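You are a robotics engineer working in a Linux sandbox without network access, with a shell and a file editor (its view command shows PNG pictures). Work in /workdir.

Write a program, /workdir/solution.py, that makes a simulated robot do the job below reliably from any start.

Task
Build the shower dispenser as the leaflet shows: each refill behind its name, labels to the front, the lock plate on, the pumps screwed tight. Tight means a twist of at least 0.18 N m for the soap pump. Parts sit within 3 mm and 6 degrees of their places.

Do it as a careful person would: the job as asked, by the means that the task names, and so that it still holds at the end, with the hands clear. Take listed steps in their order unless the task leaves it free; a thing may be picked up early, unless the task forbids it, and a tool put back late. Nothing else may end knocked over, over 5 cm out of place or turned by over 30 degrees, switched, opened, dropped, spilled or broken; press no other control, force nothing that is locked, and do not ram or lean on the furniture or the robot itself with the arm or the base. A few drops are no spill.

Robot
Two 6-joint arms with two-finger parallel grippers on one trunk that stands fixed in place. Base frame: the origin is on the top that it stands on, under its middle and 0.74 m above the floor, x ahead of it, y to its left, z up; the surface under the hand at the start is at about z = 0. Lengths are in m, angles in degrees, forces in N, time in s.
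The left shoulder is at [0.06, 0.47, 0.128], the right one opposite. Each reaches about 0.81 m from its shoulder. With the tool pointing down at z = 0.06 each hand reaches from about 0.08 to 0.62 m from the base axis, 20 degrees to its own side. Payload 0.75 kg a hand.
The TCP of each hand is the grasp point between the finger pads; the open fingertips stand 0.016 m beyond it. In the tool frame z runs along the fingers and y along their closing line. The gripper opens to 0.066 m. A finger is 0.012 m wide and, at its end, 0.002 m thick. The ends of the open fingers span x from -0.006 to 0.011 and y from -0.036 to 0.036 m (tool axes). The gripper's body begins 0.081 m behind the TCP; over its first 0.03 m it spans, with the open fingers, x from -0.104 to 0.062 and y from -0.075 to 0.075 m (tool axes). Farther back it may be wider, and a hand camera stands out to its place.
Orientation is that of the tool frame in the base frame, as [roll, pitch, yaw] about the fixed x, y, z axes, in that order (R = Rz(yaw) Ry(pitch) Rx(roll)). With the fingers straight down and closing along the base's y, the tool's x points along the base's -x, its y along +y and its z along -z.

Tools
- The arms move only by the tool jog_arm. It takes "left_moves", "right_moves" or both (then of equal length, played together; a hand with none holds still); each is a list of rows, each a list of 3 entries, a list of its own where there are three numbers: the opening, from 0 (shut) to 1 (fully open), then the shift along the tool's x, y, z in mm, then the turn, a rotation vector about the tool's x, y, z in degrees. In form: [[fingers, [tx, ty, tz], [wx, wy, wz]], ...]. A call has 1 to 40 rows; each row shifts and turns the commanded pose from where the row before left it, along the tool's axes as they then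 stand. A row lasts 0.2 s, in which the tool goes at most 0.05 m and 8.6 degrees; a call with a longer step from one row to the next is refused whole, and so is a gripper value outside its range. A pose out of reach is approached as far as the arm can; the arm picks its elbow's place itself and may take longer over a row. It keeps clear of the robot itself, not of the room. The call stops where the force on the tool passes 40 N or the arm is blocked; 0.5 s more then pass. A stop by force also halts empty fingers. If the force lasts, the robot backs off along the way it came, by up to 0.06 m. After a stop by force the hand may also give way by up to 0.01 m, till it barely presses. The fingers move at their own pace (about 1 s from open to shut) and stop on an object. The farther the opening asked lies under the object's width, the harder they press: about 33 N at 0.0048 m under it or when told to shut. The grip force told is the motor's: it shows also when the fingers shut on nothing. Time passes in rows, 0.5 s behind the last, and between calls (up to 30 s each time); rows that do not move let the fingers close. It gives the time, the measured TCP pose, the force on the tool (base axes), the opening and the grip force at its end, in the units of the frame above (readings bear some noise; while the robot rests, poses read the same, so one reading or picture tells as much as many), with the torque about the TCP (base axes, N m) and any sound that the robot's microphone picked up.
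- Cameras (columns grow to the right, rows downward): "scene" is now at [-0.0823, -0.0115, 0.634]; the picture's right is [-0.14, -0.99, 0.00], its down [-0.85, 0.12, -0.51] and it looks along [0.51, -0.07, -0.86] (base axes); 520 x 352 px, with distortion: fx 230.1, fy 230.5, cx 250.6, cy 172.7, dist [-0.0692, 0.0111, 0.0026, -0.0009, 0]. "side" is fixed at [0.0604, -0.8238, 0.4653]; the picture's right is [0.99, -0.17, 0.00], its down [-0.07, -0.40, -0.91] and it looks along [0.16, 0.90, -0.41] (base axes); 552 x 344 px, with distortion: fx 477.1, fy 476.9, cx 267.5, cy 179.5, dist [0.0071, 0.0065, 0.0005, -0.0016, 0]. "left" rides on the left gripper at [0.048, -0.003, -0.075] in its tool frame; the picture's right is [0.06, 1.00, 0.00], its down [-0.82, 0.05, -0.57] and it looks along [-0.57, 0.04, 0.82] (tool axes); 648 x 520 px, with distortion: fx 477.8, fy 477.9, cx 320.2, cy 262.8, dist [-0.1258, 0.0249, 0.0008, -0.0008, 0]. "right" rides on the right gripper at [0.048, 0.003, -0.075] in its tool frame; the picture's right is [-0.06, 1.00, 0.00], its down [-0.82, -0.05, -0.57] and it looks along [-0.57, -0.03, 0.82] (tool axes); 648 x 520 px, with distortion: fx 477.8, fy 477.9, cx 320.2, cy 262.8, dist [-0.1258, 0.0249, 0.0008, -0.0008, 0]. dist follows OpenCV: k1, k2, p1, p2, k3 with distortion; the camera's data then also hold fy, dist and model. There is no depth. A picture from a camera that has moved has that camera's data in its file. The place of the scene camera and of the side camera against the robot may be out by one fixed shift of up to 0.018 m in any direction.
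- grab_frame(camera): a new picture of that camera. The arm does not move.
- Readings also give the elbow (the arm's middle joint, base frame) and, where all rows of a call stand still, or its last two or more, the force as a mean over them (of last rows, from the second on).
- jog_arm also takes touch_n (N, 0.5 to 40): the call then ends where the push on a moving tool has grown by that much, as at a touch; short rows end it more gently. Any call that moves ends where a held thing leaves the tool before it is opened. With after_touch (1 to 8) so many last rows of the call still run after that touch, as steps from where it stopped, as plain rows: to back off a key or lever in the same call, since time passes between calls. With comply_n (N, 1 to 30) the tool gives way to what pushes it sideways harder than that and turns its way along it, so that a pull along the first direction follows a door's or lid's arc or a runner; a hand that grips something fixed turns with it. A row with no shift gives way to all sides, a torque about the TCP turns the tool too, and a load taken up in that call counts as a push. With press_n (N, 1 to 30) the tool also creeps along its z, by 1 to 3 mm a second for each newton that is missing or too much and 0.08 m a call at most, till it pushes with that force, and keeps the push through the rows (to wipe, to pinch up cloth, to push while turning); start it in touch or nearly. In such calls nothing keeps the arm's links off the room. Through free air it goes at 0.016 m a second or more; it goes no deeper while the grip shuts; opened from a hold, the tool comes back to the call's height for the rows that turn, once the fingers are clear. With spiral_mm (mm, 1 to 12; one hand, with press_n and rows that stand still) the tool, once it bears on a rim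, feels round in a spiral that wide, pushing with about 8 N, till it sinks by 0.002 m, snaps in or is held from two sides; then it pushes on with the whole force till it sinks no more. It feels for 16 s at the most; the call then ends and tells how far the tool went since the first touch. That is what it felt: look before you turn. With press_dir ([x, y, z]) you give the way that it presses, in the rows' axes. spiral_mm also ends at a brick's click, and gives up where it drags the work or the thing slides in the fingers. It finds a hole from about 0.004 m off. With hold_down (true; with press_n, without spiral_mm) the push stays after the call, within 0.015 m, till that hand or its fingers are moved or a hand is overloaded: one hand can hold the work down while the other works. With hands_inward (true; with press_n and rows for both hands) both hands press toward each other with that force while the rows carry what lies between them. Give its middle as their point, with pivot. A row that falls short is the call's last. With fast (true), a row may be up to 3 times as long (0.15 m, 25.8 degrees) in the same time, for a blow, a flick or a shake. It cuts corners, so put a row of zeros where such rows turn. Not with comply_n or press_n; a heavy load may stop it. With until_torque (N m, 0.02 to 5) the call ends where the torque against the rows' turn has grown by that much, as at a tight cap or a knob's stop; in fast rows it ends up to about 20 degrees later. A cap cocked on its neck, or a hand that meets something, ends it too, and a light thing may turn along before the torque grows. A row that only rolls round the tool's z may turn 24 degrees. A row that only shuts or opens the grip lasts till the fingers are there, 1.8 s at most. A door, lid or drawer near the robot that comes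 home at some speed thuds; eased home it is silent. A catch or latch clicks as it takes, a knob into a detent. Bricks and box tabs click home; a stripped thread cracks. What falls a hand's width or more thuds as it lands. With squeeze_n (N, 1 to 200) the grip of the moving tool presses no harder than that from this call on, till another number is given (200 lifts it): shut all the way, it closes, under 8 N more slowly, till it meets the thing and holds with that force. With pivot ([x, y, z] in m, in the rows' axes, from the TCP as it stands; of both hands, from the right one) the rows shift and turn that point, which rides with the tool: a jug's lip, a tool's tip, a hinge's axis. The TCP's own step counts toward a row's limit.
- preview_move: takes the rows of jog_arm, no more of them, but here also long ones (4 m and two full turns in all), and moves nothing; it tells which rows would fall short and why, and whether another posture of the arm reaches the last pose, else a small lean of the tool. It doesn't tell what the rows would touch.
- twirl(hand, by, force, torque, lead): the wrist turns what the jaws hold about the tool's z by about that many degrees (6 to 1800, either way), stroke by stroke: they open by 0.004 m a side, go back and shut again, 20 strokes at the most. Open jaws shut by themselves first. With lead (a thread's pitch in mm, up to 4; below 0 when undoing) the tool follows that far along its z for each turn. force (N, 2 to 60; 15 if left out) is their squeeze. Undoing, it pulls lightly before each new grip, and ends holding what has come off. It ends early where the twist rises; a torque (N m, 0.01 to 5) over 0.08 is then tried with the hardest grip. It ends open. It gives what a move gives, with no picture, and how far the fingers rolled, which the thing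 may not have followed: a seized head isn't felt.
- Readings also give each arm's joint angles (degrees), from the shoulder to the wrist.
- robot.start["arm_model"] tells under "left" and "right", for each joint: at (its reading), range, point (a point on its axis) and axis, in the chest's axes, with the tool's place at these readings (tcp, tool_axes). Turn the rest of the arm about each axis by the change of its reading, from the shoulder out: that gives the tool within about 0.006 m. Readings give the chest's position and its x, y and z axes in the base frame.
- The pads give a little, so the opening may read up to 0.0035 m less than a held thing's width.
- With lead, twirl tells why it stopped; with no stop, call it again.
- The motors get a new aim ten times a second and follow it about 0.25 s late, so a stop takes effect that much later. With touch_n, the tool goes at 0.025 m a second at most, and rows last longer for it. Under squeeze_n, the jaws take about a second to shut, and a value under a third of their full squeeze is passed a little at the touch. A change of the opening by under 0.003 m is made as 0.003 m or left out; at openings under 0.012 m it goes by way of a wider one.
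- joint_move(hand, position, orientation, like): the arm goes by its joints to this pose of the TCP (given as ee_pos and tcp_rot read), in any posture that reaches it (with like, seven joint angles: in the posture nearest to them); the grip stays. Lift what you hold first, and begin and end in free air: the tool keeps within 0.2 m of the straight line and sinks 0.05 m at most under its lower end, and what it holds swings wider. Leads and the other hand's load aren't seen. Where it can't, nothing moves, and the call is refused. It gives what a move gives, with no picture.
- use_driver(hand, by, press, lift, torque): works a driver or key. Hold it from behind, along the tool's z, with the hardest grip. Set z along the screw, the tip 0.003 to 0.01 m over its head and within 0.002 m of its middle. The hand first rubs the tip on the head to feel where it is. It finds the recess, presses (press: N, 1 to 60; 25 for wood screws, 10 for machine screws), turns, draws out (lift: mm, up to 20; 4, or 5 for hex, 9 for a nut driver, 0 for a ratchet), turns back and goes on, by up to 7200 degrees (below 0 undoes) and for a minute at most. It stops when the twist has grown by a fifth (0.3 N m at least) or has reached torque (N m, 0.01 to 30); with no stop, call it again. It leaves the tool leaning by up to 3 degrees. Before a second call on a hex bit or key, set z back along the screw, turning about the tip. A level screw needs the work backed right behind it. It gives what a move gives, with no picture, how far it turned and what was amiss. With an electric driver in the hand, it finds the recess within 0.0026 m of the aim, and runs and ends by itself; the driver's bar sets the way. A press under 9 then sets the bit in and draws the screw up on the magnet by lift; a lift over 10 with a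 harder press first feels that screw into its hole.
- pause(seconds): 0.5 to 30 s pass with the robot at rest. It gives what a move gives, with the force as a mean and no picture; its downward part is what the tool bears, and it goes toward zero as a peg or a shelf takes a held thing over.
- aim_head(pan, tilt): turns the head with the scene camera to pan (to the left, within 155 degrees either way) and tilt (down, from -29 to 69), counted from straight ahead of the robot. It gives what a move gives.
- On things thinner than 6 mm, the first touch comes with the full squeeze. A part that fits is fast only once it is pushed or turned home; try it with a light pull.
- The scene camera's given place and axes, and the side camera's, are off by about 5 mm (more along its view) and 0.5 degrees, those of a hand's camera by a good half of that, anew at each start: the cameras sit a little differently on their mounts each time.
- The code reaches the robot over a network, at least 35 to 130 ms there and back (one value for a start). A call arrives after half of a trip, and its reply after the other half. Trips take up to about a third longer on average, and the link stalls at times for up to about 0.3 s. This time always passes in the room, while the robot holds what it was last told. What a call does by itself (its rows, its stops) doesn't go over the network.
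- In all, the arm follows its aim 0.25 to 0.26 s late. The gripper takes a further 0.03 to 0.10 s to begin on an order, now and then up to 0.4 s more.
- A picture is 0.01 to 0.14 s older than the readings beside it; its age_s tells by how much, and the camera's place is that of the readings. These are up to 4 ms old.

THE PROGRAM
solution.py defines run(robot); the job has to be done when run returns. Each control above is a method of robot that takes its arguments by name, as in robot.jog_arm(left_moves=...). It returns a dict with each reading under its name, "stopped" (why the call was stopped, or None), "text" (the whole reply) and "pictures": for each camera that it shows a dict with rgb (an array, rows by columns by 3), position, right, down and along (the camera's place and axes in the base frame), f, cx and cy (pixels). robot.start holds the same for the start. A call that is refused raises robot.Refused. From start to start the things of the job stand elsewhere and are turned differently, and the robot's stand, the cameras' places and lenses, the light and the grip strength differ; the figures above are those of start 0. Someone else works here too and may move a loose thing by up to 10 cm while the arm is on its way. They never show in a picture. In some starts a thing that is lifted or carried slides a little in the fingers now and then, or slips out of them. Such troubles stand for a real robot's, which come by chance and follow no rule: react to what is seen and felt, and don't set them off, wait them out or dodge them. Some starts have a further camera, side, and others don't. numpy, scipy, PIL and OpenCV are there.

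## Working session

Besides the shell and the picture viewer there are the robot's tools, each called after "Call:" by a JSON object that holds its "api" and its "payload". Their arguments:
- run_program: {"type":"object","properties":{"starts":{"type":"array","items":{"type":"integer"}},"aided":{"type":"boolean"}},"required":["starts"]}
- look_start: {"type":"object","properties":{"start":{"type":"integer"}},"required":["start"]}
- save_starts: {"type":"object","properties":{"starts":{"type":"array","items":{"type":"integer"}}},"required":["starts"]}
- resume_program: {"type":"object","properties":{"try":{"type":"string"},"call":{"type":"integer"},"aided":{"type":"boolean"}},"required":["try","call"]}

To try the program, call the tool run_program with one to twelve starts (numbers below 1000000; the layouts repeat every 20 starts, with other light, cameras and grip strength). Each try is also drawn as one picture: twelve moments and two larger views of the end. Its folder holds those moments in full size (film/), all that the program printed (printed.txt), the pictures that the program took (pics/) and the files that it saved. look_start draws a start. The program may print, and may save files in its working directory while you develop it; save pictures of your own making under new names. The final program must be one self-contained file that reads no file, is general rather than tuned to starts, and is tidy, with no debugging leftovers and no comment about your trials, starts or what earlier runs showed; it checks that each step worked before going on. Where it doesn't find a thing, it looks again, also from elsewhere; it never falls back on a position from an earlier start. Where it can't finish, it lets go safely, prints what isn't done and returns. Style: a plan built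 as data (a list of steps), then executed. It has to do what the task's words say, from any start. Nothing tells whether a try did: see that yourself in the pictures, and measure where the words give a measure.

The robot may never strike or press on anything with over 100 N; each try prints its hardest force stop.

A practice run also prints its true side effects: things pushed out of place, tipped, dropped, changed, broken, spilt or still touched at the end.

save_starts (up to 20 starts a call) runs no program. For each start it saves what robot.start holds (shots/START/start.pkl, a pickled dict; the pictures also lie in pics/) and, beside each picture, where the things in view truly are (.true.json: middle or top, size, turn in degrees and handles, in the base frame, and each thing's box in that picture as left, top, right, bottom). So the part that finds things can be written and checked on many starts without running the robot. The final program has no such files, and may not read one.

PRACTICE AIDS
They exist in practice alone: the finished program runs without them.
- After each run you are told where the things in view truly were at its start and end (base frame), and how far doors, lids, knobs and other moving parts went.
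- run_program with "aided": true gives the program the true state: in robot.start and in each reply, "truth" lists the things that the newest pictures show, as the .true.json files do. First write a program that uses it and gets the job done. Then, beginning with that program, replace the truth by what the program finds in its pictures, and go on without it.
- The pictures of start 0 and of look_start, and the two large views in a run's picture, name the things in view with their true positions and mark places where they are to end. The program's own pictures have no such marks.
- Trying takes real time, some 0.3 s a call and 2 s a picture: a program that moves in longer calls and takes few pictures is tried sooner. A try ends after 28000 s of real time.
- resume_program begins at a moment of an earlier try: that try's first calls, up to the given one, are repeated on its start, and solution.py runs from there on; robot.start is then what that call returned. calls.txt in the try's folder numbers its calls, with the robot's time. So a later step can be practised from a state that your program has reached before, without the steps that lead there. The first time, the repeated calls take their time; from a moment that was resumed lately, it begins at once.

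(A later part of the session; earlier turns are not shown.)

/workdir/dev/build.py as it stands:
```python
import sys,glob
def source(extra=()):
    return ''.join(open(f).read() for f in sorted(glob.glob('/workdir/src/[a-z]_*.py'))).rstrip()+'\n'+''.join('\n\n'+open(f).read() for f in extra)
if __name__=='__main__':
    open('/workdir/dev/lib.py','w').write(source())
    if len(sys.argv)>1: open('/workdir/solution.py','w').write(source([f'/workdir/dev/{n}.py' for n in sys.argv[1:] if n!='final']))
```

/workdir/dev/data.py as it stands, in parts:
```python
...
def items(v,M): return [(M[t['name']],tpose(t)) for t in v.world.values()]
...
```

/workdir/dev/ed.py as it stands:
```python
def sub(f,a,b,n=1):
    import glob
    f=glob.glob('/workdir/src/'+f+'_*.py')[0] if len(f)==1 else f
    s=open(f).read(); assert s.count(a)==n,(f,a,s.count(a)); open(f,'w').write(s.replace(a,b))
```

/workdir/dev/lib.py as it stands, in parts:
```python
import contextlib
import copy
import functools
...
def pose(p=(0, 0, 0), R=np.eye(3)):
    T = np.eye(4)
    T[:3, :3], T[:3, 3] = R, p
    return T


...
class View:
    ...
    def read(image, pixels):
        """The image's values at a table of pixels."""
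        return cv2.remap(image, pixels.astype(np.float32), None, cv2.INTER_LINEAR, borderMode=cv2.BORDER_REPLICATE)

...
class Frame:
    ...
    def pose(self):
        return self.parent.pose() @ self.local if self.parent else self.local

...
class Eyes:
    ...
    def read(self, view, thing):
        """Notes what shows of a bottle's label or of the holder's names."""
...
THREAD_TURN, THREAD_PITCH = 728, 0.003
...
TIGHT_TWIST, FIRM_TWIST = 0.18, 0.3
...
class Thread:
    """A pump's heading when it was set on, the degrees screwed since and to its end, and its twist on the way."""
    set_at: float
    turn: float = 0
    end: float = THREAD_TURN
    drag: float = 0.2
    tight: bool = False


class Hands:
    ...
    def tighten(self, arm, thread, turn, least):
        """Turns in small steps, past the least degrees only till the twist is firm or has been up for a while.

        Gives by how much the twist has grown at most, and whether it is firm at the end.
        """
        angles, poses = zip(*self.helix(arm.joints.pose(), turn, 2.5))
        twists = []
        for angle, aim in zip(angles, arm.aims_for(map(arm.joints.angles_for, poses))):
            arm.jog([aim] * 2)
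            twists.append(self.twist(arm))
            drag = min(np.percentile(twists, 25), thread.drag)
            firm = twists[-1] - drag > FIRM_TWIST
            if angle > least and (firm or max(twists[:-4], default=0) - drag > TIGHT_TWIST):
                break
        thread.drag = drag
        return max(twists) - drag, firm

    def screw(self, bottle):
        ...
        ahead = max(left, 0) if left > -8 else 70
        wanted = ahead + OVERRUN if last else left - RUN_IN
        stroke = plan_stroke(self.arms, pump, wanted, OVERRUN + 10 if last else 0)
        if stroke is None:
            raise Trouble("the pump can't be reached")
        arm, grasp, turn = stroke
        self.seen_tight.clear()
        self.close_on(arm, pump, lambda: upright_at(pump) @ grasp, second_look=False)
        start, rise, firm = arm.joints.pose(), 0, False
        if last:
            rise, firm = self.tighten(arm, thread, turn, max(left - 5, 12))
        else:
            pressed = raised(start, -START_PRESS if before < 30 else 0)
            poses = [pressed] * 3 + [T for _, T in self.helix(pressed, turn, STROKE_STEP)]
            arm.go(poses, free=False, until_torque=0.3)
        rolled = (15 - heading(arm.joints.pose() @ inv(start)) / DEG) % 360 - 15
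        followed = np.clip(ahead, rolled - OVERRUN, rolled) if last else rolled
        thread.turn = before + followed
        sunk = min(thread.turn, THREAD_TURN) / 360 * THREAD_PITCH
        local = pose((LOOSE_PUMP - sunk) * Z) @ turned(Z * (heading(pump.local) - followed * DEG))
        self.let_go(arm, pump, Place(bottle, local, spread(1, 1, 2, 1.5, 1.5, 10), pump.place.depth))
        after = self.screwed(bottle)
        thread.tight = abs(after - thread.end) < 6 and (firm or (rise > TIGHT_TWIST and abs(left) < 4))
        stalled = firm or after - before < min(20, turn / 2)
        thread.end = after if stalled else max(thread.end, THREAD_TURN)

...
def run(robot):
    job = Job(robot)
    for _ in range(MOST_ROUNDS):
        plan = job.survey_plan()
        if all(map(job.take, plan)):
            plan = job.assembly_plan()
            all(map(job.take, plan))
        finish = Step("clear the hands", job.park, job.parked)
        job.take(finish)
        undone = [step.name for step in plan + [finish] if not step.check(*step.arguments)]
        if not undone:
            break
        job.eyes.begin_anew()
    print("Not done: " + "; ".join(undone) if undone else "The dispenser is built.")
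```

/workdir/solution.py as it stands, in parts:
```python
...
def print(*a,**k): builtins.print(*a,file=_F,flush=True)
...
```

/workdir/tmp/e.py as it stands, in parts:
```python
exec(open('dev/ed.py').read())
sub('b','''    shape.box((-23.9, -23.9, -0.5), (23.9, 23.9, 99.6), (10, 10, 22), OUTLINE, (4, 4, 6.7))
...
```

```bash
cd /workdir && cat src/c_vision.py
```

```text
# ---------------------------------------------------------------- matching shapes in pictures

FLATNESS = np.diag(spread(0.2, 0.2, 0.2, 0.15, 0.15, 0.15) ** 2)
TILE = 0.14
TILES = list(itertools.product(np.arange(-0.06, 0.66, TILE), np.arange(-0.49, 0.5, TILE)))


def picture_pose(picture):
    axes = np.array([picture["right"], picture["down"], picture["along"]], float).T
    u, _, vt = np.linalg.svd(axes)
    return pose(picture["position"], u @ vt)


def thinned(edges, count):
    some = np.unique(np.linspace(0, len(edges["points"]) - 1, count).astype(int))
    return {key: value[some] for key, value in edges.items()}


def hits(offset, strength, width):
    """For each edge point, from 0 to 1, how well the picture has an edge there."""
    return np.minimum(2 * strength, 1) * np.exp(-(offset / width) ** 2)


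def best_fit(fits):
    return max(filter(None, fits), key=lambda fit: fit["score"], default=None)


def hue_of(light):
    """The shares of red and green in most of the light."""
    light = np.median(light, axis=(0, 1))
    return light[:2] / light.sum()


def ink_in(light):
    """How much darker than their ground the darkest strokes in a patch are."""
    grey = light.mean(2)
    return 1 - np.percentile(cv2.GaussianBlur(grey, (0, 0), 1) / cv2.GaussianBlur(grey, (0, 0), 5), 4)


class View:
    """One picture, with its lens and the frame of its camera."""

    def __init__(self, picture, camera):
        rgb = np.asarray(picture["rgb"], np.float32)
        self.camera = camera
        self.colour = cv2.GaussianBlur(rgb, (0, 0), 1.2)
        self.light = cv2.GaussianBlur((rgb / 255) ** 2.2, (0, 0), 0.7)
        self.focal = np.float32([picture["f"], picture.get("fy", picture["f"])])
        self.centre = np.float32([picture["cx"], picture["cy"]])
        self.lens = np.float32(picture.get("dist", np.zeros(5)))
        self.free = np.zeros(rgb.shape[:2], np.uint8)
        self.free[4:-4, 4:-4] = 1

    def pixels(self, points):
        """Where points given in the camera's frame show."""
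        x, y = (points[..., i] / np.maximum(points[..., 2], 1e-3) for i in (0, 1))
        k1, k2, p1, p2 = self.lens[:4]
        r2 = np.minimum(x * x + y * y, 2.2)
        gain = 1 + k1 * r2 + k2 * r2 * r2
        return np.stack([x * gain + 2 * p1 * x * y + p2 * (r2 + 2 * x * x),
                         y * gain + 2 * p2 * x * y + p1 * (r2 + 2 * y * y)], -1) * self.focal + self.centre

    @staticmethod
    def read(image, pixels):
        """The image's values at a table of pixels."""
        return cv2.remap(image, pixels.astype(np.float32), None, cv2.INTER_LINEAR, borderMode=cv2.BORDER_REPLICATE)

    def cover(self, points, margin):
        """Leaves out of the picture the hull of these points (in the camera's frame)."""
        hull = cv2.convexHull(np.clip(self.pixels(points), -5000, 5000).round().astype(np.int32))
        cv2.fillConvexPoly(self.free, hull, 0)
        cv2.polylines(self.free, [hull], True, 0, 2 * margin)

    def cover_fingers(self, opening):
        for hull, sign in itertools.product(FINGER_HULLS, (-1, 1)):
            corners = (hull + opening / 2 * Y) * (1, sign, 1)
            points = np.linspace(corners[:, None], corners[None], 6).reshape(-1, 3)
            self.cover(apply(inv(self.camera.local), points), 6)

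    def cover_balls(self, balls):
        """Leaves out of the picture these balls (in the base frame)."""
        centres = apply(inv(self.camera.pose()), balls[:, :3])
        for centre, pixel, radius in zip(centres, self.pixels(centres), balls[:, 3]):
            if centre[2] > 0.05:
                size = self.focal[0] * (radius + 0.012) / centre[2]
                cv2.circle(self.free, np.clip(pixel, -5000, 5000).astype(int).tolist(), int(size), 0, -1)

    def without(self, things):
        """The same picture with these things left out."""
        view = copy.copy(self)
        view.free = self.free.copy()
        for thing in things:
            for corners in apply(inv(self.camera.pose()) @ thing.pose(), thing.shape.corners()):
                if (corners[:, 2] > 0.02).all():
                    view.cover(corners, 1)
        return view

    def shows(self, points, others):
        """Which points (in the camera's frame) are in the picture, with none of the others before them."""
        column, row = np.clip(self.pixels(points).round(), 0, np.subtract(self.free.shape[::-1], 1)).astype(int).T
        keep = (points[:, 2] > 0.02) & (self.free[row, column] > 0)
        for other, to_other in others:
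            keep[keep] = ~other.hides(apply(to_other, points[keep]), to_other[:3, 3])
        return keep

    def outline(self, shape, T, others=None):
        """The edge points that show when shape has the pose T in the camera's frame.

        Without others, only the shape itself hides any, and the picture has no bounds.
        """
        eye = inv(T)[:3, 3]
        edges = shape.edges(eye)
        keep = edges["shows"]
        if others is not None:
            keep &= self.shows(apply(T, edges["probe"]), others)
        keep[keep] = ~shape.hides(edges["probe"][keep], eye)
        edges = {key: value[keep] for key, value in edges.items()}
        edges["pixels"] = self.pixels(apply(T, edges["points"]))

        def slope(direction):
            return (self.pixels(apply(T, edges["points"] + 1e-5 * direction)) - edges["pixels"]) / 1e-5

        edges["tangent"] = unit(slope(edges["along"]))
        normal = edges["tangent"][:, ::-1] * (-1, 1)
        edges["normal"] = normal * np.where(dot(normal, slope(edges["out"])) < 0, -1, 1)[:, None]
        shift = np.stack([dot(slope(axis), edges["normal"]) for axis in (X, Y, Z)], 1)
        edges["jacobian"] = np.c_[shift, np.cross(edges["points"], shift)]
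        return edges

    @staticmethod
    def contrast(inside, outside, tint):
        """How strongly the colour steps, in the expected way where there is one."""
        step = inside - outside
        size = np.where(tint.any(-1), np.maximum(dot(step, tint), 0), 0.8 * np.sqrt(dot(step, step)))
        return size / np.sqrt(((inside + outside).mean(-1) / 2 + 20) / 100)

    def match(self, edges, reach, width):
        """For each edge point: the offset to the picture's edge along its normal, and that edge's strength."""
        steps = np.arange(-reach - 1, reach + 1.01, 0.5)
        line = edges["pixels"][:, None] + steps[:, None] * edges["normal"][:, None]
        light = sum(self.read(self.light, line + k * edges["tangent"][:, None]) for k in (-2, 0, 2)) / 3
        colour = 255 * light ** (1 / 2.2)
        size = self.contrast(colour[:, :-4], colour[:, 4:], edges["tint"][:, None])
        steps, rows = steps[2:-2], np.arange(len(line))
        peak = (size > np.roll(size, 1, 1)) & (size >= np.roll(size, -1, 1)) & (size > 4)
        peak[:, [0, -1]] = False
        strength = peak * size ** 2 / (size ** 2 + 100) * np.sqrt(size / (size.max(1, keepdims=True) + 1e-6))
        best = (strength / (1 + (steps / width) ** 2)).argmax(1)

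        def summit(curve, i):
            a, b, c = (curve[rows, np.clip(i + k, 0, len(steps) - 1)] for k in (-1, 0, 1))
            shift = np.clip(0.25 * (a - c) / np.minimum(a - 2 * b + c, -1e-9), -0.3, 0.3)
            return steps[i] + shift, b >= np.maximum(a, c)

        steepness = np.linalg.norm(light[:, :-4] - light[:, 4:], axis=2)
        near = abs(np.arange(len(steps)) - best[:, None]) <= 2
        exact, is_summit = summit(steepness, (steepness * near).argmax(1))
        return np.where(is_summit, exact, summit(size, best)[0]), strength[rows, best]

    def agreement(self, edges, points, gap):
        """For each row of places (in the camera's frame) for the edge points, how well the picture agrees."""
        pixels = self.pixels(points.astype(np.float32))
        sides = (self.read(self.colour, pixels + k * gap * edges["normal"]) for k in (-1, 1))
        size = self.contrast(*sides, edges["tint"].astype(np.float32))
        return (size / (size + 20) * self.read(self.free, pixels)) @ edges["weight"] / edges["weight"].sum()

    def search(self, edges, T, doubt):
        """A few motions within the doubt (a covariance) that bring the edges onto the picture's."""
        rng = np.random.default_rng(0)
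        some = thinned(edges, 120)
        root = np.linalg.cholesky(doubt)
        sway = np.percentile(np.linalg.norm(edges["jacobian"] @ root, axis=1), 80)
        best = np.zeros((1, 6))
        for scatter, gap in ((1.4, np.clip(sway / 3, 2, 14)), (0.4, np.clip(sway / 6, 2, 7)), (0.15, 3), (0.06, 2)):
            draws = np.r_[best, best[rng.integers(len(best), size=1500)] + scatter * rng.normal(size=(1500, 6))]
            motion = (draws @ root.T)[:, None]
            swing = np.cross(motion[..., 3:], some["points"])
            points = some["points"] + motion[..., :3] + swing + np.cross(motion[..., 3:], swing) / 2
            best = draws[np.argsort(0.002 * dot(draws, draws) - self.agreement(some, apply(T, points), gap))[:30]]
        chosen = []
        for motion in best @ root.T:
            if all(abs(edges["jacobian"] @ (motion - other)).mean() > 2 for other in chosen):
                chosen.append(motion)
        return chosen[:2]

    def refine(self, shape, T, doubt, others, motion):
        prior = np.linalg.inv(doubt)
        for reach, width in ((8, 4), (6, 2.5), (4, 1.5), (3, 1), (3, 1)):
            edges = self.outline(shape, T @ exp(motion), others)
            if len(edges["points"]) < 12:
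                return None
            offset, strength = self.match(edges, reach, width)
            weighted = edges["jacobian"].T * edges["weight"] * strength / (width ** 2 + offset ** 2)
            information = weighted @ edges["jacobian"]
            change = np.linalg.solve(information + prior, weighted @ offset - prior @ motion)
            motion = log(exp(motion) @ exp(change))
        found = hits(offset, strength, 1.3)
        return {"pose": T @ exp(motion), "edges": edges, "count": len(found),
                "information": information, "slope": weighted @ offset - information @ change,
                "score": found @ edges["weight"] / edges["weight"].sum() - 0.003 * motion @ prior @ motion}

    def spin(self, shape, T, others, reach):
        """The pose T turned about its z, within a reach, till most of the outline is found."""
        def found(P):
            edges = self.outline(shape, P, others)
            return (hits(*self.match(edges, 4, 2), 2) - 0.3).sum() if len(edges["points"]) else 0

        return max((T @ turned(Z * turn) for turn in np.arange(-reach, reach, 5 * DEG)), key=found)

    def fit(self, shape, T, doubt, others=(), guesses=()):
        """The best fit of shape near the pose T in the camera's frame; None if too little of it shows."""
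        edges = self.outline(shape, T, others)
        if len(edges["points"]) < 20:
            return None
        starts = [np.zeros(6), *guesses]
        if np.percentile(dot(edges["jacobian"] @ doubt, edges["jacobian"]), 80) > 2.5 ** 2:
            starts += self.search(edges, T, doubt)
        best = best_fit(self.refine(shape, T, doubt, others, motion) for motion in starts)
        if best and doubt[5, 5] > (15 * DEG) ** 2:
            motion = log(inv(T) @ self.spin(shape, best["pose"], others, min(3 * doubt[5, 5] ** 0.5, np.pi)))
            best = best_fit([best, self.refine(shape, T, doubt, others, motion)])
        return best

    def share(self, shape, fit):
        """How much of the shape's outline a fit could see."""
        return fit["count"] / len(self.outline(shape, fit["pose"])["points"])

    def scan(self, shape, attitudes, step, tiles=TILES, ground=None):
        """Poses of shape in these attitudes, a grid step apart, from the one that agrees best downward.

        With a ground, each pose is lifted till it rests on that.
        """
        to_camera = inv(self.camera.pose())
        ticks = np.arange(-TILE / 2, TILE / 2, step) + step / 2
        shifts = np.array(list(itertools.product(ticks, ticks, [0])))
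        found = []
        for x, y in tiles:
            spots = apply(to_camera, shifts + (x, y, 0))
            if not self.shows(spots, ()).any():
                continue
            gap = np.clip(step * self.focal[0] / spots[:, 2].mean(), 2, 14)
            for attitude in attitudes:
                T = pose((x, y, 0)) @ attitude
                edges = self.outline(shape, to_camera @ T)
                if len(edges["points"]) >= 20:
                    edges = thinned(edges, 48)
                    if ground:
                        shifts[:, 2] = ground.lift(apply(T, edges["points"]) + shifts[:, None] * (1, 1, 0))
                    points = apply(to_camera @ T, edges["points"]) + (shifts @ to_camera[:3, :3].T)[:, None]
                    scores = self.agreement(edges, points, gap)
                    found += [(scores[i], pose(shifts[i]) @ T) for i in np.argsort(-scores)[:2]]
        chosen = []
        for _, T in sorted(found, key=lambda entry: -entry[0])[:300]:
            if all(np.linalg.norm(log(inv(other) @ T) * (1, 1, 1, 0.05, 0.05, 0.05)) > 0.025 for other in chosen):
                chosen.append(T)
                yield T

    def inside(self, edges):
        """The light from just inside the edges."""
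        return self.read(self.light, (edges["pixels"] - 3 * edges["normal"])[None])

    def patch(self, T, field, others):
        """The light from a field that faces -y in the frame T (in the camera's); None if too little shows."""
        xs, zs = (np.arange(-size, size + 0.1, 0.5) for size in field["half"])
        points = apply(T, MM * np.stack(np.broadcast_arrays(xs, -field["out"], field["height"] + zs[:, None]), -1))
        probes = points[::4].reshape(-1, 3) - 2 * MM * T[:3, 1]
        columns = self.shows(probes, others).reshape(-1, len(xs)).all(0)
        if dot(T[:3, 1], unit(probes.mean(0))) > 0.35 and columns.mean() >= field["least"]:
            return self.read(self.light, self.pixels(points[:, columns]))
        return None
```

```bash
cd /workdir && export OMP_NUM_THREADS=1 OPENBLAS_NUM_THREADS=1 && cat > /tmp/e4.py <<'EOF'
exec(open('dev/ed.py').read())
sub('a','import contextlib\n','''"""Builds the shower dispenser: the refills behind their names, the lock plate on, the pumps screwed tight.

The edges of each part are matched in the pictures, and one Kalman filter holds the parts' poses together with
the errors of the arms and the cameras. The plan is a list of steps, each with an action and a check.
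"""
import contextlib
''')
sub('i','''    """A pump's heading when it was set on, the degrees screwed since and to its end, and its twist on the way."""
    set_at: float
    turn: float = 0
    end: float = THREAD_TURN
    drag: float = 0.2
    tight: bool = False
''','''    """How a pump is screwed onto its bottle."""
    set_at: float  # the spout's heading when it was set on
    turn: float = 0  # the degrees screwed since
    end: float = THREAD_TURN  # the degrees at which it is expected to stop
    drag: float = 0.2  # the twist that is read while it runs freely
    twist: float = 0  # the most twist beyond that in the last stroke
    tight: bool = False
''')
sub('i','''        """Turns in small steps, past the least degrees only till the twist is firm or has been up for a while.

        Gives by how much the twist has grown at most, and whether it is firm at the end.
        """
''','''        """Turns in small steps, past the least degrees only till the twist is firm or has been up for a while.

        Gives whether it is firm at the end.
        """
''')
sub('i','''        thread.drag = drag
        return max(twists) - drag, firm
''','''        thread.drag, thread.twist = drag, max(twists) - drag
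        return firm
''')
sub('i','''        start, rise, firm = arm.joints.pose(), 0, False
        if last:
            rise, firm = self.tighten(''','''        start, firm, thread.twist = arm.joints.pose(), False, 0
        if last:
            firm = self.tighten(''')
sub('i','(firm or (rise > TIGHT_TWIST and abs(left) < 4))','(firm or (thread.twist > TIGHT_TWIST and abs(left) < 4))')
sub('j','''    print("Not done: " + "; ".join(undone) if undone else "The dispenser is built.")
''','''    for bottle, thread in job.hands.threads.items():
        print(f"The {bottle.name} pump is screwed on by {thread.end:.0f} degrees, with {thread.twist:.2f} N m."
              if thread.tight else f"The {bottle.name} pump is loose.")
    print("Not done: " + "; ".join(undone) if undone else "The dispenser is built.")
''')
EOF
python /tmp/e4.py && python dev/build.py dbg spy && cp solution.py dev/old/030.py && awk 'length>120' dev/lib.py
```

```text
(no output)
```

Call:
{"api": "run_program", "payload": {"starts": [160,161,162,163,164,165,166,167,168,169,170,171], "aided": true}}

```text
start 160: the program ran to its end; ended at 885 s after 542 calls; force stops 0; side effects: none; picture: runs/030_start160/film.png
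truly, at the start (base frame, m): dispenser holder middle [0.342, -0.083, 0.07], turned 81.0 degrees; shampoo refill middle [0.343, 0.152, 0.06], turned 67.0 degrees; conditioner refill middle [0.23, 0.263, 0.06], turned 62.0 degrees; body wash refill middle [0.16, 0.169, 0.06], turned -78.0 degrees; lock plate middle [0.171, -0.106, 0.019], turned -107.0 degrees; soap pump middle [0.144, -0.336, 0.07], turned -9.0 degrees; soap pump middle [0.207, -0.346, 0.07], turned -9.0 degrees; soap pump middle [0.273, -0.356, 0.07], turned -9.0 degrees; pump stand middle [0.209, -0.338, 0.037], turned -99.0 degrees; plate rest middle [0.171, -0.106, 0.008], turned -107.0 degrees; leaflet middle [0.539, -0.061, 0.133], turned -87.0 degrees
truly, at the end (base frame, m): dispenser holder middle [0.342, -0.083, 0.07], turned 81.0 degrees; shampoo refill middle [0.33, -0.162, 0.074], turned 79.0 degrees; conditioner refill middle [0.342, -0.083, 0.074], turned 79.0 degrees; body wash refill middle [0.354, -0.004, 0.074], turned 80.0 degrees; lock plate middle [0.342, -0.083, 0.117], turned -99.0 degrees; soap pump middle [0.336, -0.163, 0.104], turned 82.0 degrees; soap pump middle [0.349, -0.084, 0.104], turned 81.0 degrees; soap pump middle [0.361, -0.005, 0.104], turned 82.0 degrees; pump stand middle [0.209, -0.339, 0.037], turned -99.0 degrees; plate rest middle [0.171, -0.106, 0.008], turned -107.0 degrees; leaflet middle [0.539, -0.061, 0.133], turned -87.0 degrees
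The dispenser is built. END calls 543 cpu 130

start 161: the program ran to its end; ended at 1103 s after 680 calls; force stops 0; side effects: none; picture: runs/030_start161/film.png
truly, at the start (base frame, m): dispenser holder middle [0.397, -0.069, 0.07], turned 105.0 degrees; shampoo refill middle [0.389, 0.162, 0.06], turned -103.0 degrees; conditioner refill middle [0.324, 0.255, 0.06], turned -127.0 degrees; body wash refill middle [0.208, 0.122, 0.06], turned -76.0 degrees; lock plate middle [0.24, -0.097, 0.019], turned -82.0 degrees; soap pump middle [0.172, -0.327, 0.07], turned -11.0 degrees; soap pump middle [0.235, -0.339, 0.07], turned -11.0 degrees; soap pump middle [0.3, -0.351, 0.07], turned -11.0 degrees; pump stand middle [0.238, -0.331, 0.037], turned -101.0 degrees; plate rest middle [0.24, -0.097, 0.008], turned -82.0 degrees; leaflet middle [0.638, 0.036, 0.133], turned -95.0 degrees
truly, at the end (base frame, m): dispenser holder middle [0.397, -0.069, 0.07], turned 105.0 degrees; shampoo refill middle [0.418, -0.146, 0.074], turned 103.0 degrees; conditioner refill middle [0.397, -0.069, 0.074], turned 103.0 degrees; body wash refill middle [0.376, 0.008, 0.074], turned 103.0 degrees; lock plate middle [0.397, -0.069, 0.117], turned -75.0 degrees; soap pump middle [0.424, -0.144, 0.104], turned 107.0 degrees; soap pump middle [0.404, -0.069, 0.104], turned 89.0 degrees; soap pump middle [0.383, 0.01, 0.104], turned 106.0 degrees; pump stand middle [0.235, -0.334, 0.037], turned -101.0 degrees; plate rest middle [0.24, -0.097, 0.008], turned -82.0 degrees
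The dispenser is built. END calls 681 cpu 157

start 162: the program ran to its end; ended at 881 s after 539 calls; force stops 0; side effects: none; picture: runs/030_start162/film.png
truly, at the start (base frame, m): dispenser holder middle [0.294, -0.037, 0.07], turned -69.0 degrees; shampoo refill middle [0.354, 0.219, 0.06], turned -98.0 degrees; conditioner refill middle [0.246, 0.323, 0.06], turned 10.0 degrees; body wash refill middle [0.218, 0.175, 0.06], turned 180.0 degrees; lock plate middle [0.132, -0.034, 0.019], turned -96.0 degrees; soap pump middle [0.16, -0.262, 0.07], turned -11.0 degrees; soap pump middle [0.223, -0.274, 0.07], turned -11.0 degrees; soap pump middle [0.288, -0.288, 0.07], turned -11.0 degrees; pump stand middle [0.226, -0.267, 0.037], turned -101.0 degrees; leaflet middle [0.532, 0.057, 0.133], turned -89.0 degrees; plate rest middle [0.132, -0.034, 0.008], turned -96.0 degrees
truly, at the end (base frame, m): dispenser holder middle [0.294, -0.037, 0.07], turned -69.0 degrees; shampoo refill middle [0.265, 0.037, 0.074], turned -70.0 degrees; conditioner refill middle [0.294, -0.037, 0.074], turned -71.0 degrees; body wash refill middle [0.323, -0.112, 0.074], turned -70.0 degrees; lock plate middle [0.295, -0.037, 0.117], turned -69.0 degrees; soap pump middle [0.317, -0.114, 0.104], turned -69.0 degrees; soap pump middle [0.288, -0.04, 0.104], turned -70.0 degrees; soap pump middle [0.259, 0.035, 0.104], turned -72.0 degrees; pump stand middle [0.224, -0.269, 0.037], turned -102.0 degrees; leaflet middle [0.532, 0.057, 0.133], turned -89.0 degrees
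The dispenser is built. END calls 540 cpu 136

start 163: the program ran to its end; ended at 996 s after 603 calls; force stops 0; side effects: none; picture: runs/030_start163/film.png
truly, at the start (base frame, m): dispenser holder middle [0.385, -0.108, 0.07], turned -85.0 degrees; shampoo refill middle [0.338, 0.151, 0.06], turned 82.0 degrees; conditioner refill middle [0.24, 0.338, 0.06], turned 25.0 degrees; body wash refill middle [0.249, 0.128, 0.06], turned -58.0 degrees; lock plate middle [0.198, -0.072, 0.019], turned -62.0 degrees; soap pump middle [0.191, -0.347, 0.07], turned 7.0 degrees; soap pump middle [0.255, -0.34, 0.07], turned 7.0 degrees; soap pump middle [0.32, -0.332, 0.07], turned 7.0 degrees; pump stand middle [0.255, -0.331, 0.037], turned -83.0 degrees; leaflet middle [0.573, -0.097, 0.133], turned -84.0 degrees; plate rest middle [0.198, -0.072, 0.008], turned -62.0 degrees
truly, at the end (base frame, m): dispenser holder middle [0.385, -0.108, 0.07], turned -85.0 degrees; shampoo refill middle [0.379, -0.028, 0.074], turned -87.0 degrees; conditioner refill middle [0.385, -0.108, 0.074], turned -87.0 degrees; body wash refill middle [0.392, -0.188, 0.074], turned -87.0 degrees; lock plate middle [0.386, -0.108, 0.117], turned 95.0 degrees; soap pump middle [0.385, -0.188, 0.104], turned -86.0 degrees; soap pump middle [0.379, -0.109, 0.104], turned -85.0 degrees; soap pump middle [0.372, -0.027, 0.104], turned -101.0 degrees; pump stand middle [0.253, -0.333, 0.037], turned -84.0 degrees; leaflet middle [0.573, -0.097, 0.133], turned -84.0 degrees; plate rest middle [0.198, -0.072, 0.008], turned -62.0 degrees
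The dispenser is built. END calls 604 cpu 155

start 164: the program ran to its end; ended at 1149 s after 716 calls; force stops 0; side effects: none; picture: runs/030_start164/film.png
truly, at the start (base frame, m): dispenser holder middle [0.379, -0.006, 0.07], turned -104.0 degrees; shampoo refill middle [0.45, 0.247, 0.06], turned -105.0 degrees; conditioner refill middle [0.432, 0.339, 0.06], turned -106.0 degrees; body wash refill middle [0.242, 0.259, 0.06], turned 20.0 degrees; lock plate middle [0.194, 0.021, 0.019], turned -97.0 degrees; soap pump middle [0.246, -0.251, 0.07], turned -14.0 degrees; soap pump middle [0.309, -0.266, 0.07], turned -14.0 degrees; soap pump middle [0.373, -0.282, 0.07], turned -14.0 degrees; pump stand middle [0.311, -0.259, 0.037], turned -104.0 degrees; plate rest middle [0.194, 0.021, 0.008], turned -97.0 degrees; leaflet middle [0.613, 0.157, 0.133], turned -86.0 degrees
truly, at the end (base frame, m): dispenser holder middle [0.379, -0.006, 0.07], turned -104.0 degrees; shampoo refill middle [0.398, 0.072, 0.074], turned -106.0 degrees; conditioner refill middle [0.379, -0.006, 0.074], turned -106.0 degrees; body wash refill middle [0.359, -0.083, 0.074], turned -105.0 degrees; lock plate middle [0.379, -0.006, 0.117], turned 76.0 degrees; soap pump middle [0.395, 0.078, 0.104], turned -154.0 degrees; soap pump middle [0.352, -0.082, 0.104], turned -102.0 degrees; soap pump middle [0.373, -0.002, 0.104], turned -123.0 degrees; pump stand middle [0.31, -0.26, 0.037], turned -103.0 degrees; leaflet middle [0.613, 0.157, 0.133], turned -86.0 degrees
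The dispenser is built. END calls 717 cpu 153

start 165: the program ran to its end; ended at 926 s after 563 calls; force stops 0; side effects: none; picture: runs/030_start165/film.png
truly, at the start (base frame, m): dispenser holder middle [0.24, 0.003, 0.07], turned 72.0 degrees; shampoo refill middle [0.216, 0.25, 0.06], turned 0.0 degrees; conditioner refill middle [0.215, 0.331, 0.06], turned -75.0 degrees; body wash refill middle [0.014, 0.17, 0.06], turned -100.0 degrees; lock plate middle [0.101, 0.018, 0.019], turned -93.0 degrees; soap pump middle [0.08, -0.233, 0.07], turned 6.0 degrees; soap pump middle [0.143, -0.226, 0.07], turned 6.0 degrees; soap pump middle [0.209, -0.219, 0.07], turned 6.0 degrees; leaflet middle [0.467, 0.048, 0.133], turned -93.0 degrees; pump stand middle [0.143, -0.218, 0.037], turned -84.0 degrees; plate rest middle [0.101, 0.018, 0.008], turned -93.0 degrees
truly, at the end (base frame, m): dispenser holder middle [0.24, 0.003, 0.07], turned 72.0 degrees; shampoo refill middle [0.215, -0.073, 0.074], turned 71.0 degrees; conditioner refill middle [0.24, 0.003, 0.074], turned 71.0 degrees; body wash refill middle [0.266, 0.079, 0.074], turned 70.0 degrees; lock plate middle [0.24, 0.003, 0.117], turned -108.0 degrees; soap pump middle [0.271, 0.075, 0.104], turned 55.0 degrees; soap pump middle [0.221, -0.077, 0.104], turned 56.0 degrees; soap pump middle [0.246, -0.001, 0.104], turned 57.0 degrees; pump stand middle [0.143, -0.22, 0.037], turned -84.0 degrees; leaflet middle [0.467, 0.048, 0.133], turned -93.0 degrees
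The dispenser is built. END calls 564 cpu 142

start 166: the program ran to its end; ended at 878 s after 512 calls; force stops 0; side effects: none; picture: runs/030_start166/film.png
truly, at the start (base frame, m): dispenser holder middle [0.351, -0.079, 0.07], turned -96.0 degrees; shampoo refill middle [0.407, 0.167, 0.06], turned 2.0 degrees; conditioner refill middle [0.371, 0.271, 0.06], turned -75.0 degrees; body wash refill middle [0.27, 0.185, 0.06], turned -120.0 degrees; lock plate middle [0.234, -0.015, 0.019], turned -83.0 degrees; soap pump middle [0.281, -0.345, 0.07], turned 5.0 degrees; soap pump middle [0.345, -0.339, 0.07], turned 5.0 degrees; soap pump middle [0.411, -0.333, 0.07], turned 5.0 degrees; pump stand middle [0.345, -0.331, 0.037], turned -85.0 degrees; plate rest middle [0.234, -0.015, 0.008], turned -83.0 degrees; leaflet middle [0.622, -0.108, 0.133], turned -94.0 degrees
truly, at the end (base frame, m): dispenser holder middle [0.351, -0.078, 0.07], turned -96.0 degrees; shampoo refill middle [0.359, 0.001, 0.074], turned -97.0 degrees; conditioner refill middle [0.351, -0.078, 0.074], turned -96.0 degrees; body wash refill middle [0.342, -0.158, 0.074], turned -98.0 degrees; lock plate middle [0.351, -0.079, 0.117], turned -96.0 degrees; soap pump middle [0.344, -0.077, 0.104], turned -94.0 degrees; soap pump middle [0.353, 0.003, 0.104], turned -111.0 degrees; soap pump middle [0.336, -0.157, 0.104], turned -97.0 degrees; pump stand middle [0.344, -0.332, 0.037], turned -85.0 degrees; leaflet middle [0.622, -0.108, 0.133], turned -94.0 degrees
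The dispenser is built. END calls 513 cpu 134

start 167: the program ran to its end; ended at 869 s after 544 calls; force stops 0; side effects: none; picture: runs/030_start167/film.png
truly, at the start (base frame, m): dispenser holder middle [0.363, 0.008, 0.07], turned 103.0 degrees; shampoo refill middle [0.468, 0.232, 0.06], turned 163.0 degrees; conditioner refill middle [0.355, 0.343, 0.06], turned -75.0 degrees; body wash refill middle [0.236, 0.243, 0.06], turned -117.0 degrees; lock plate middle [0.23, -0.005, 0.019], turned -85.0 degrees; soap pump middle [0.299, -0.301, 0.07], turned 0.0 degrees; soap pump middle [0.364, -0.301, 0.07], turned 0.0 degrees; soap pump middle [0.43, -0.302, 0.07], turned 0.0 degrees; plate rest middle [0.23, -0.005, 0.008], turned -85.0 degrees; pump stand middle [0.364, -0.293, 0.037], turned -90.0 degrees; leaflet middle [0.625, -0.045, 0.133], turned -87.0 degrees
truly, at the end (base frame, m): dispenser holder middle [0.363, 0.008, 0.07], turned 103.0 degrees; shampoo refill middle [0.381, -0.07, 0.074], turned 102.0 degrees; conditioner refill middle [0.363, 0.008, 0.074], turned 101.0 degrees; body wash refill middle [0.345, 0.086, 0.074], turned 102.0 degrees; lock plate middle [0.364, 0.008, 0.117], turned -77.0 degrees; soap pump middle [0.352, 0.087, 0.104], turned 103.0 degrees; soap pump middle [0.37, 0.008, 0.104], turned 87.0 degrees; soap pump middle [0.388, -0.068, 0.104], turned 103.0 degrees; pump stand middle [0.363, -0.295, 0.037], turned -90.0 degrees
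The dispenser is built. END calls 545 cpu 128

start 168: the program ran to its end; ended at 988 s after 618 calls; force stops 0; side effects: none; picture: runs/030_start168/film.png
truly, at the start (base frame, m): dispenser holder middle [0.374, 0.03, 0.07], turned -95.0 degrees; shampoo refill middle [0.382, 0.249, 0.06], turned -89.0 degrees; conditioner refill middle [0.386, 0.406, 0.06], turned -32.0 degrees; body wash refill middle [0.296, 0.297, 0.06], turned 154.0 degrees; lock plate middle [0.215, 0.103, 0.019], turned -76.0 degrees; soap pump middle [0.323, -0.236, 0.07], turned -3.0 degrees; soap pump middle [0.387, -0.239, 0.07], turned -3.0 degrees; soap pump middle [0.453, -0.243, 0.07], turned -3.0 degrees; pump stand middle [0.388, -0.231, 0.037], turned -93.0 degrees; leaflet middle [0.599, 0.159, 0.133], turned -80.0 degrees; plate rest middle [0.215, 0.103, 0.008], turned -76.0 degrees
truly, at the end (base frame, m): dispenser holder middle [0.374, 0.03, 0.07], turned -95.0 degrees; shampoo refill middle [0.379, 0.11, 0.074], turned -95.0 degrees; conditioner refill middle [0.373, 0.03, 0.074], turned -96.0 degrees; body wash refill middle [0.366, -0.05, 0.074], turned -96.0 degrees; lock plate middle [0.374, 0.03, 0.117], turned 85.0 degrees; soap pump middle [0.373, 0.112, 0.104], turned -112.0 degrees; soap pump middle [0.359, -0.049, 0.104], turned -95.0 degrees; soap pump middle [0.367, 0.033, 0.104], turned -114.0 degrees; pump stand middle [0.387, -0.232, 0.037], turned -93.0 degrees; leaflet middle [0.599, 0.159, 0.133], turned -80.0 degrees; plate rest middle [0.214, 0.103, 0.008], turned -76.0 degrees
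The dispenser is built. END calls 619 cpu 145

start 169: the program ran to its end; ended at 974 s after 566 calls; force stops 0; side effects: none; picture: runs/030_start169/film.png
truly, at the start (base frame, m): dispenser holder middle [0.32, 0.032, 0.07], turned 83.0 degrees; shampoo refill middle [0.406, 0.222, 0.06], turned 94.0 degrees; conditioner refill middle [0.354, 0.33, 0.06], turned -119.0 degrees; body wash refill middle [0.296, 0.237, 0.06], turned -70.0 degrees; lock plate middle [0.14, 0.061, 0.019], turned -79.0 degrees; soap pump middle [0.158, -0.247, 0.07], turned 2.0 degrees; soap pump middle [0.222, -0.245, 0.07], turned 2.0 degrees; soap pump middle [0.288, -0.243, 0.07], turned 2.0 degrees; pump stand middle [0.222, -0.236, 0.037], turned -88.0 degrees; plate rest middle [0.14, 0.061, 0.008], turned -79.0 degrees; leaflet middle [0.59, 0.115, 0.133], turned -85.0 degrees
truly, at the end (base frame, m): dispenser holder middle [0.32, 0.032, 0.07], turned 83.0 degrees; shampoo refill middle [0.311, -0.047, 0.074], turned 82.0 degrees; conditioner refill middle [0.32, 0.032, 0.074], turned 82.0 degrees; body wash refill middle [0.329, 0.111, 0.074], turned 83.0 degrees; lock plate middle [0.321, 0.032, 0.117], turned 83.0 degrees; soap pump middle [0.336, 0.111, 0.104], turned 84.0 degrees; soap pump middle [0.318, -0.048, 0.104], turned 83.0 degrees; soap pump middle [0.325, 0.028, 0.104], turned 49.0 degrees; pump stand middle [0.222, -0.239, 0.037], turned -88.0 degrees; leaflet middle [0.59, 0.115, 0.133], turned -85.0 degrees
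The dispenser is built. END calls 567 cpu 134

start 170: the program ran to its end; ended at 1138 s after 686 calls; force stops 0; side effects: none; picture: runs/030_start170/film.png
truly, at the start (base frame, m): dispenser holder middle [0.327, -0.021, 0.07], turned -109.0 degrees; shampoo refill middle [0.368, 0.225, 0.06], turned -108.0 degrees; conditioner refill middle [0.233, 0.294, 0.06], turned 41.0 degrees; body wash refill middle [0.287, 0.192, 0.06], turned -88.0 degrees; lock plate middle [0.158, -0.001, 0.019], turned -84.0 degrees; soap pump middle [0.267, -0.307, 0.07], turned 27.0 degrees; soap pump middle [0.324, -0.278, 0.07], turned 27.0 degrees; soap pump middle [0.383, -0.247, 0.07], turned 27.0 degrees; pump stand middle [0.321, -0.27, 0.037], turned -63.0 degrees; plate rest middle [0.158, -0.001, 0.008], turned -84.0 degrees; leaflet middle [0.591, -0.025, 0.133], turned -83.0 degrees
truly, at the end (base frame, m): dispenser holder middle [0.327, -0.021, 0.07], turned -109.0 degrees; shampoo refill middle [0.353, 0.054, 0.074], turned -110.0 degrees; conditioner refill middle [0.327, -0.021, 0.074], turned -111.0 degrees; body wash refill middle [0.301, -0.097, 0.074], turned -111.0 degrees; lock plate middle [0.327, -0.022, 0.117], turned 71.0 degrees; soap pump middle [0.348, 0.058, 0.104], turned -124.0 degrees; soap pump middle [0.326, -0.014, 0.104], turned -169.0 degrees; soap pump middle [0.294, -0.094, 0.104], turned -110.0 degrees; pump stand middle [0.321, -0.271, 0.037], turned -63.0 degrees
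The dispenser is built. END calls 687 cpu 181

start 171: the program ran to its end; ended at 996 s after 606 calls; force stops 0; side effects: none; picture: runs/030_start171/film.png
truly, at the start (base frame, m): dispenser holder middle [0.358, -0.05, 0.07], turned -90.0 degrees; shampoo refill middle [0.396, 0.264, 0.06], turned 11.0 degrees; conditioner refill middle [0.439, 0.371, 0.06], turned 145.0 degrees; body wash refill middle [0.232, 0.204, 0.06], turned -62.0 degrees; lock plate middle [0.211, -0.011, 0.019], turned -71.0 degrees; soap pump middle [0.282, -0.34, 0.07], turned 16.0 degrees; soap pump middle [0.344, -0.322, 0.07], turned 16.0 degrees; soap pump middle [0.407, -0.304, 0.07], turned 16.0 degrees; pump stand middle [0.342, -0.314, 0.037], turned -74.0 degrees; plate rest middle [0.211, -0.011, 0.008], turned -71.0 degrees; leaflet middle [0.61, 0.01, 0.133], turned -79.0 degrees
truly, at the end (base frame, m): dispenser holder middle [0.358, -0.05, 0.07], turned -90.0 degrees; shampoo refill middle [0.358, 0.03, 0.074], turned -92.0 degrees; conditioner refill middle [0.358, -0.05, 0.074], turned -91.0 degrees; body wash refill middle [0.358, -0.13, 0.074], turned -92.0 degrees; lock plate middle [0.358, -0.05, 0.117], turned -90.0 degrees; soap pump middle [0.351, -0.128, 0.104], turned -107.0 degrees; soap pump middle [0.351, -0.05, 0.104], turned -89.0 degrees; soap pump middle [0.351, 0.03, 0.104], turned -90.0 degrees; pump stand middle [0.341, -0.315, 0.037], turned -74.0 degrees
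The dispenser is built. END calls 607 cpu 136
```

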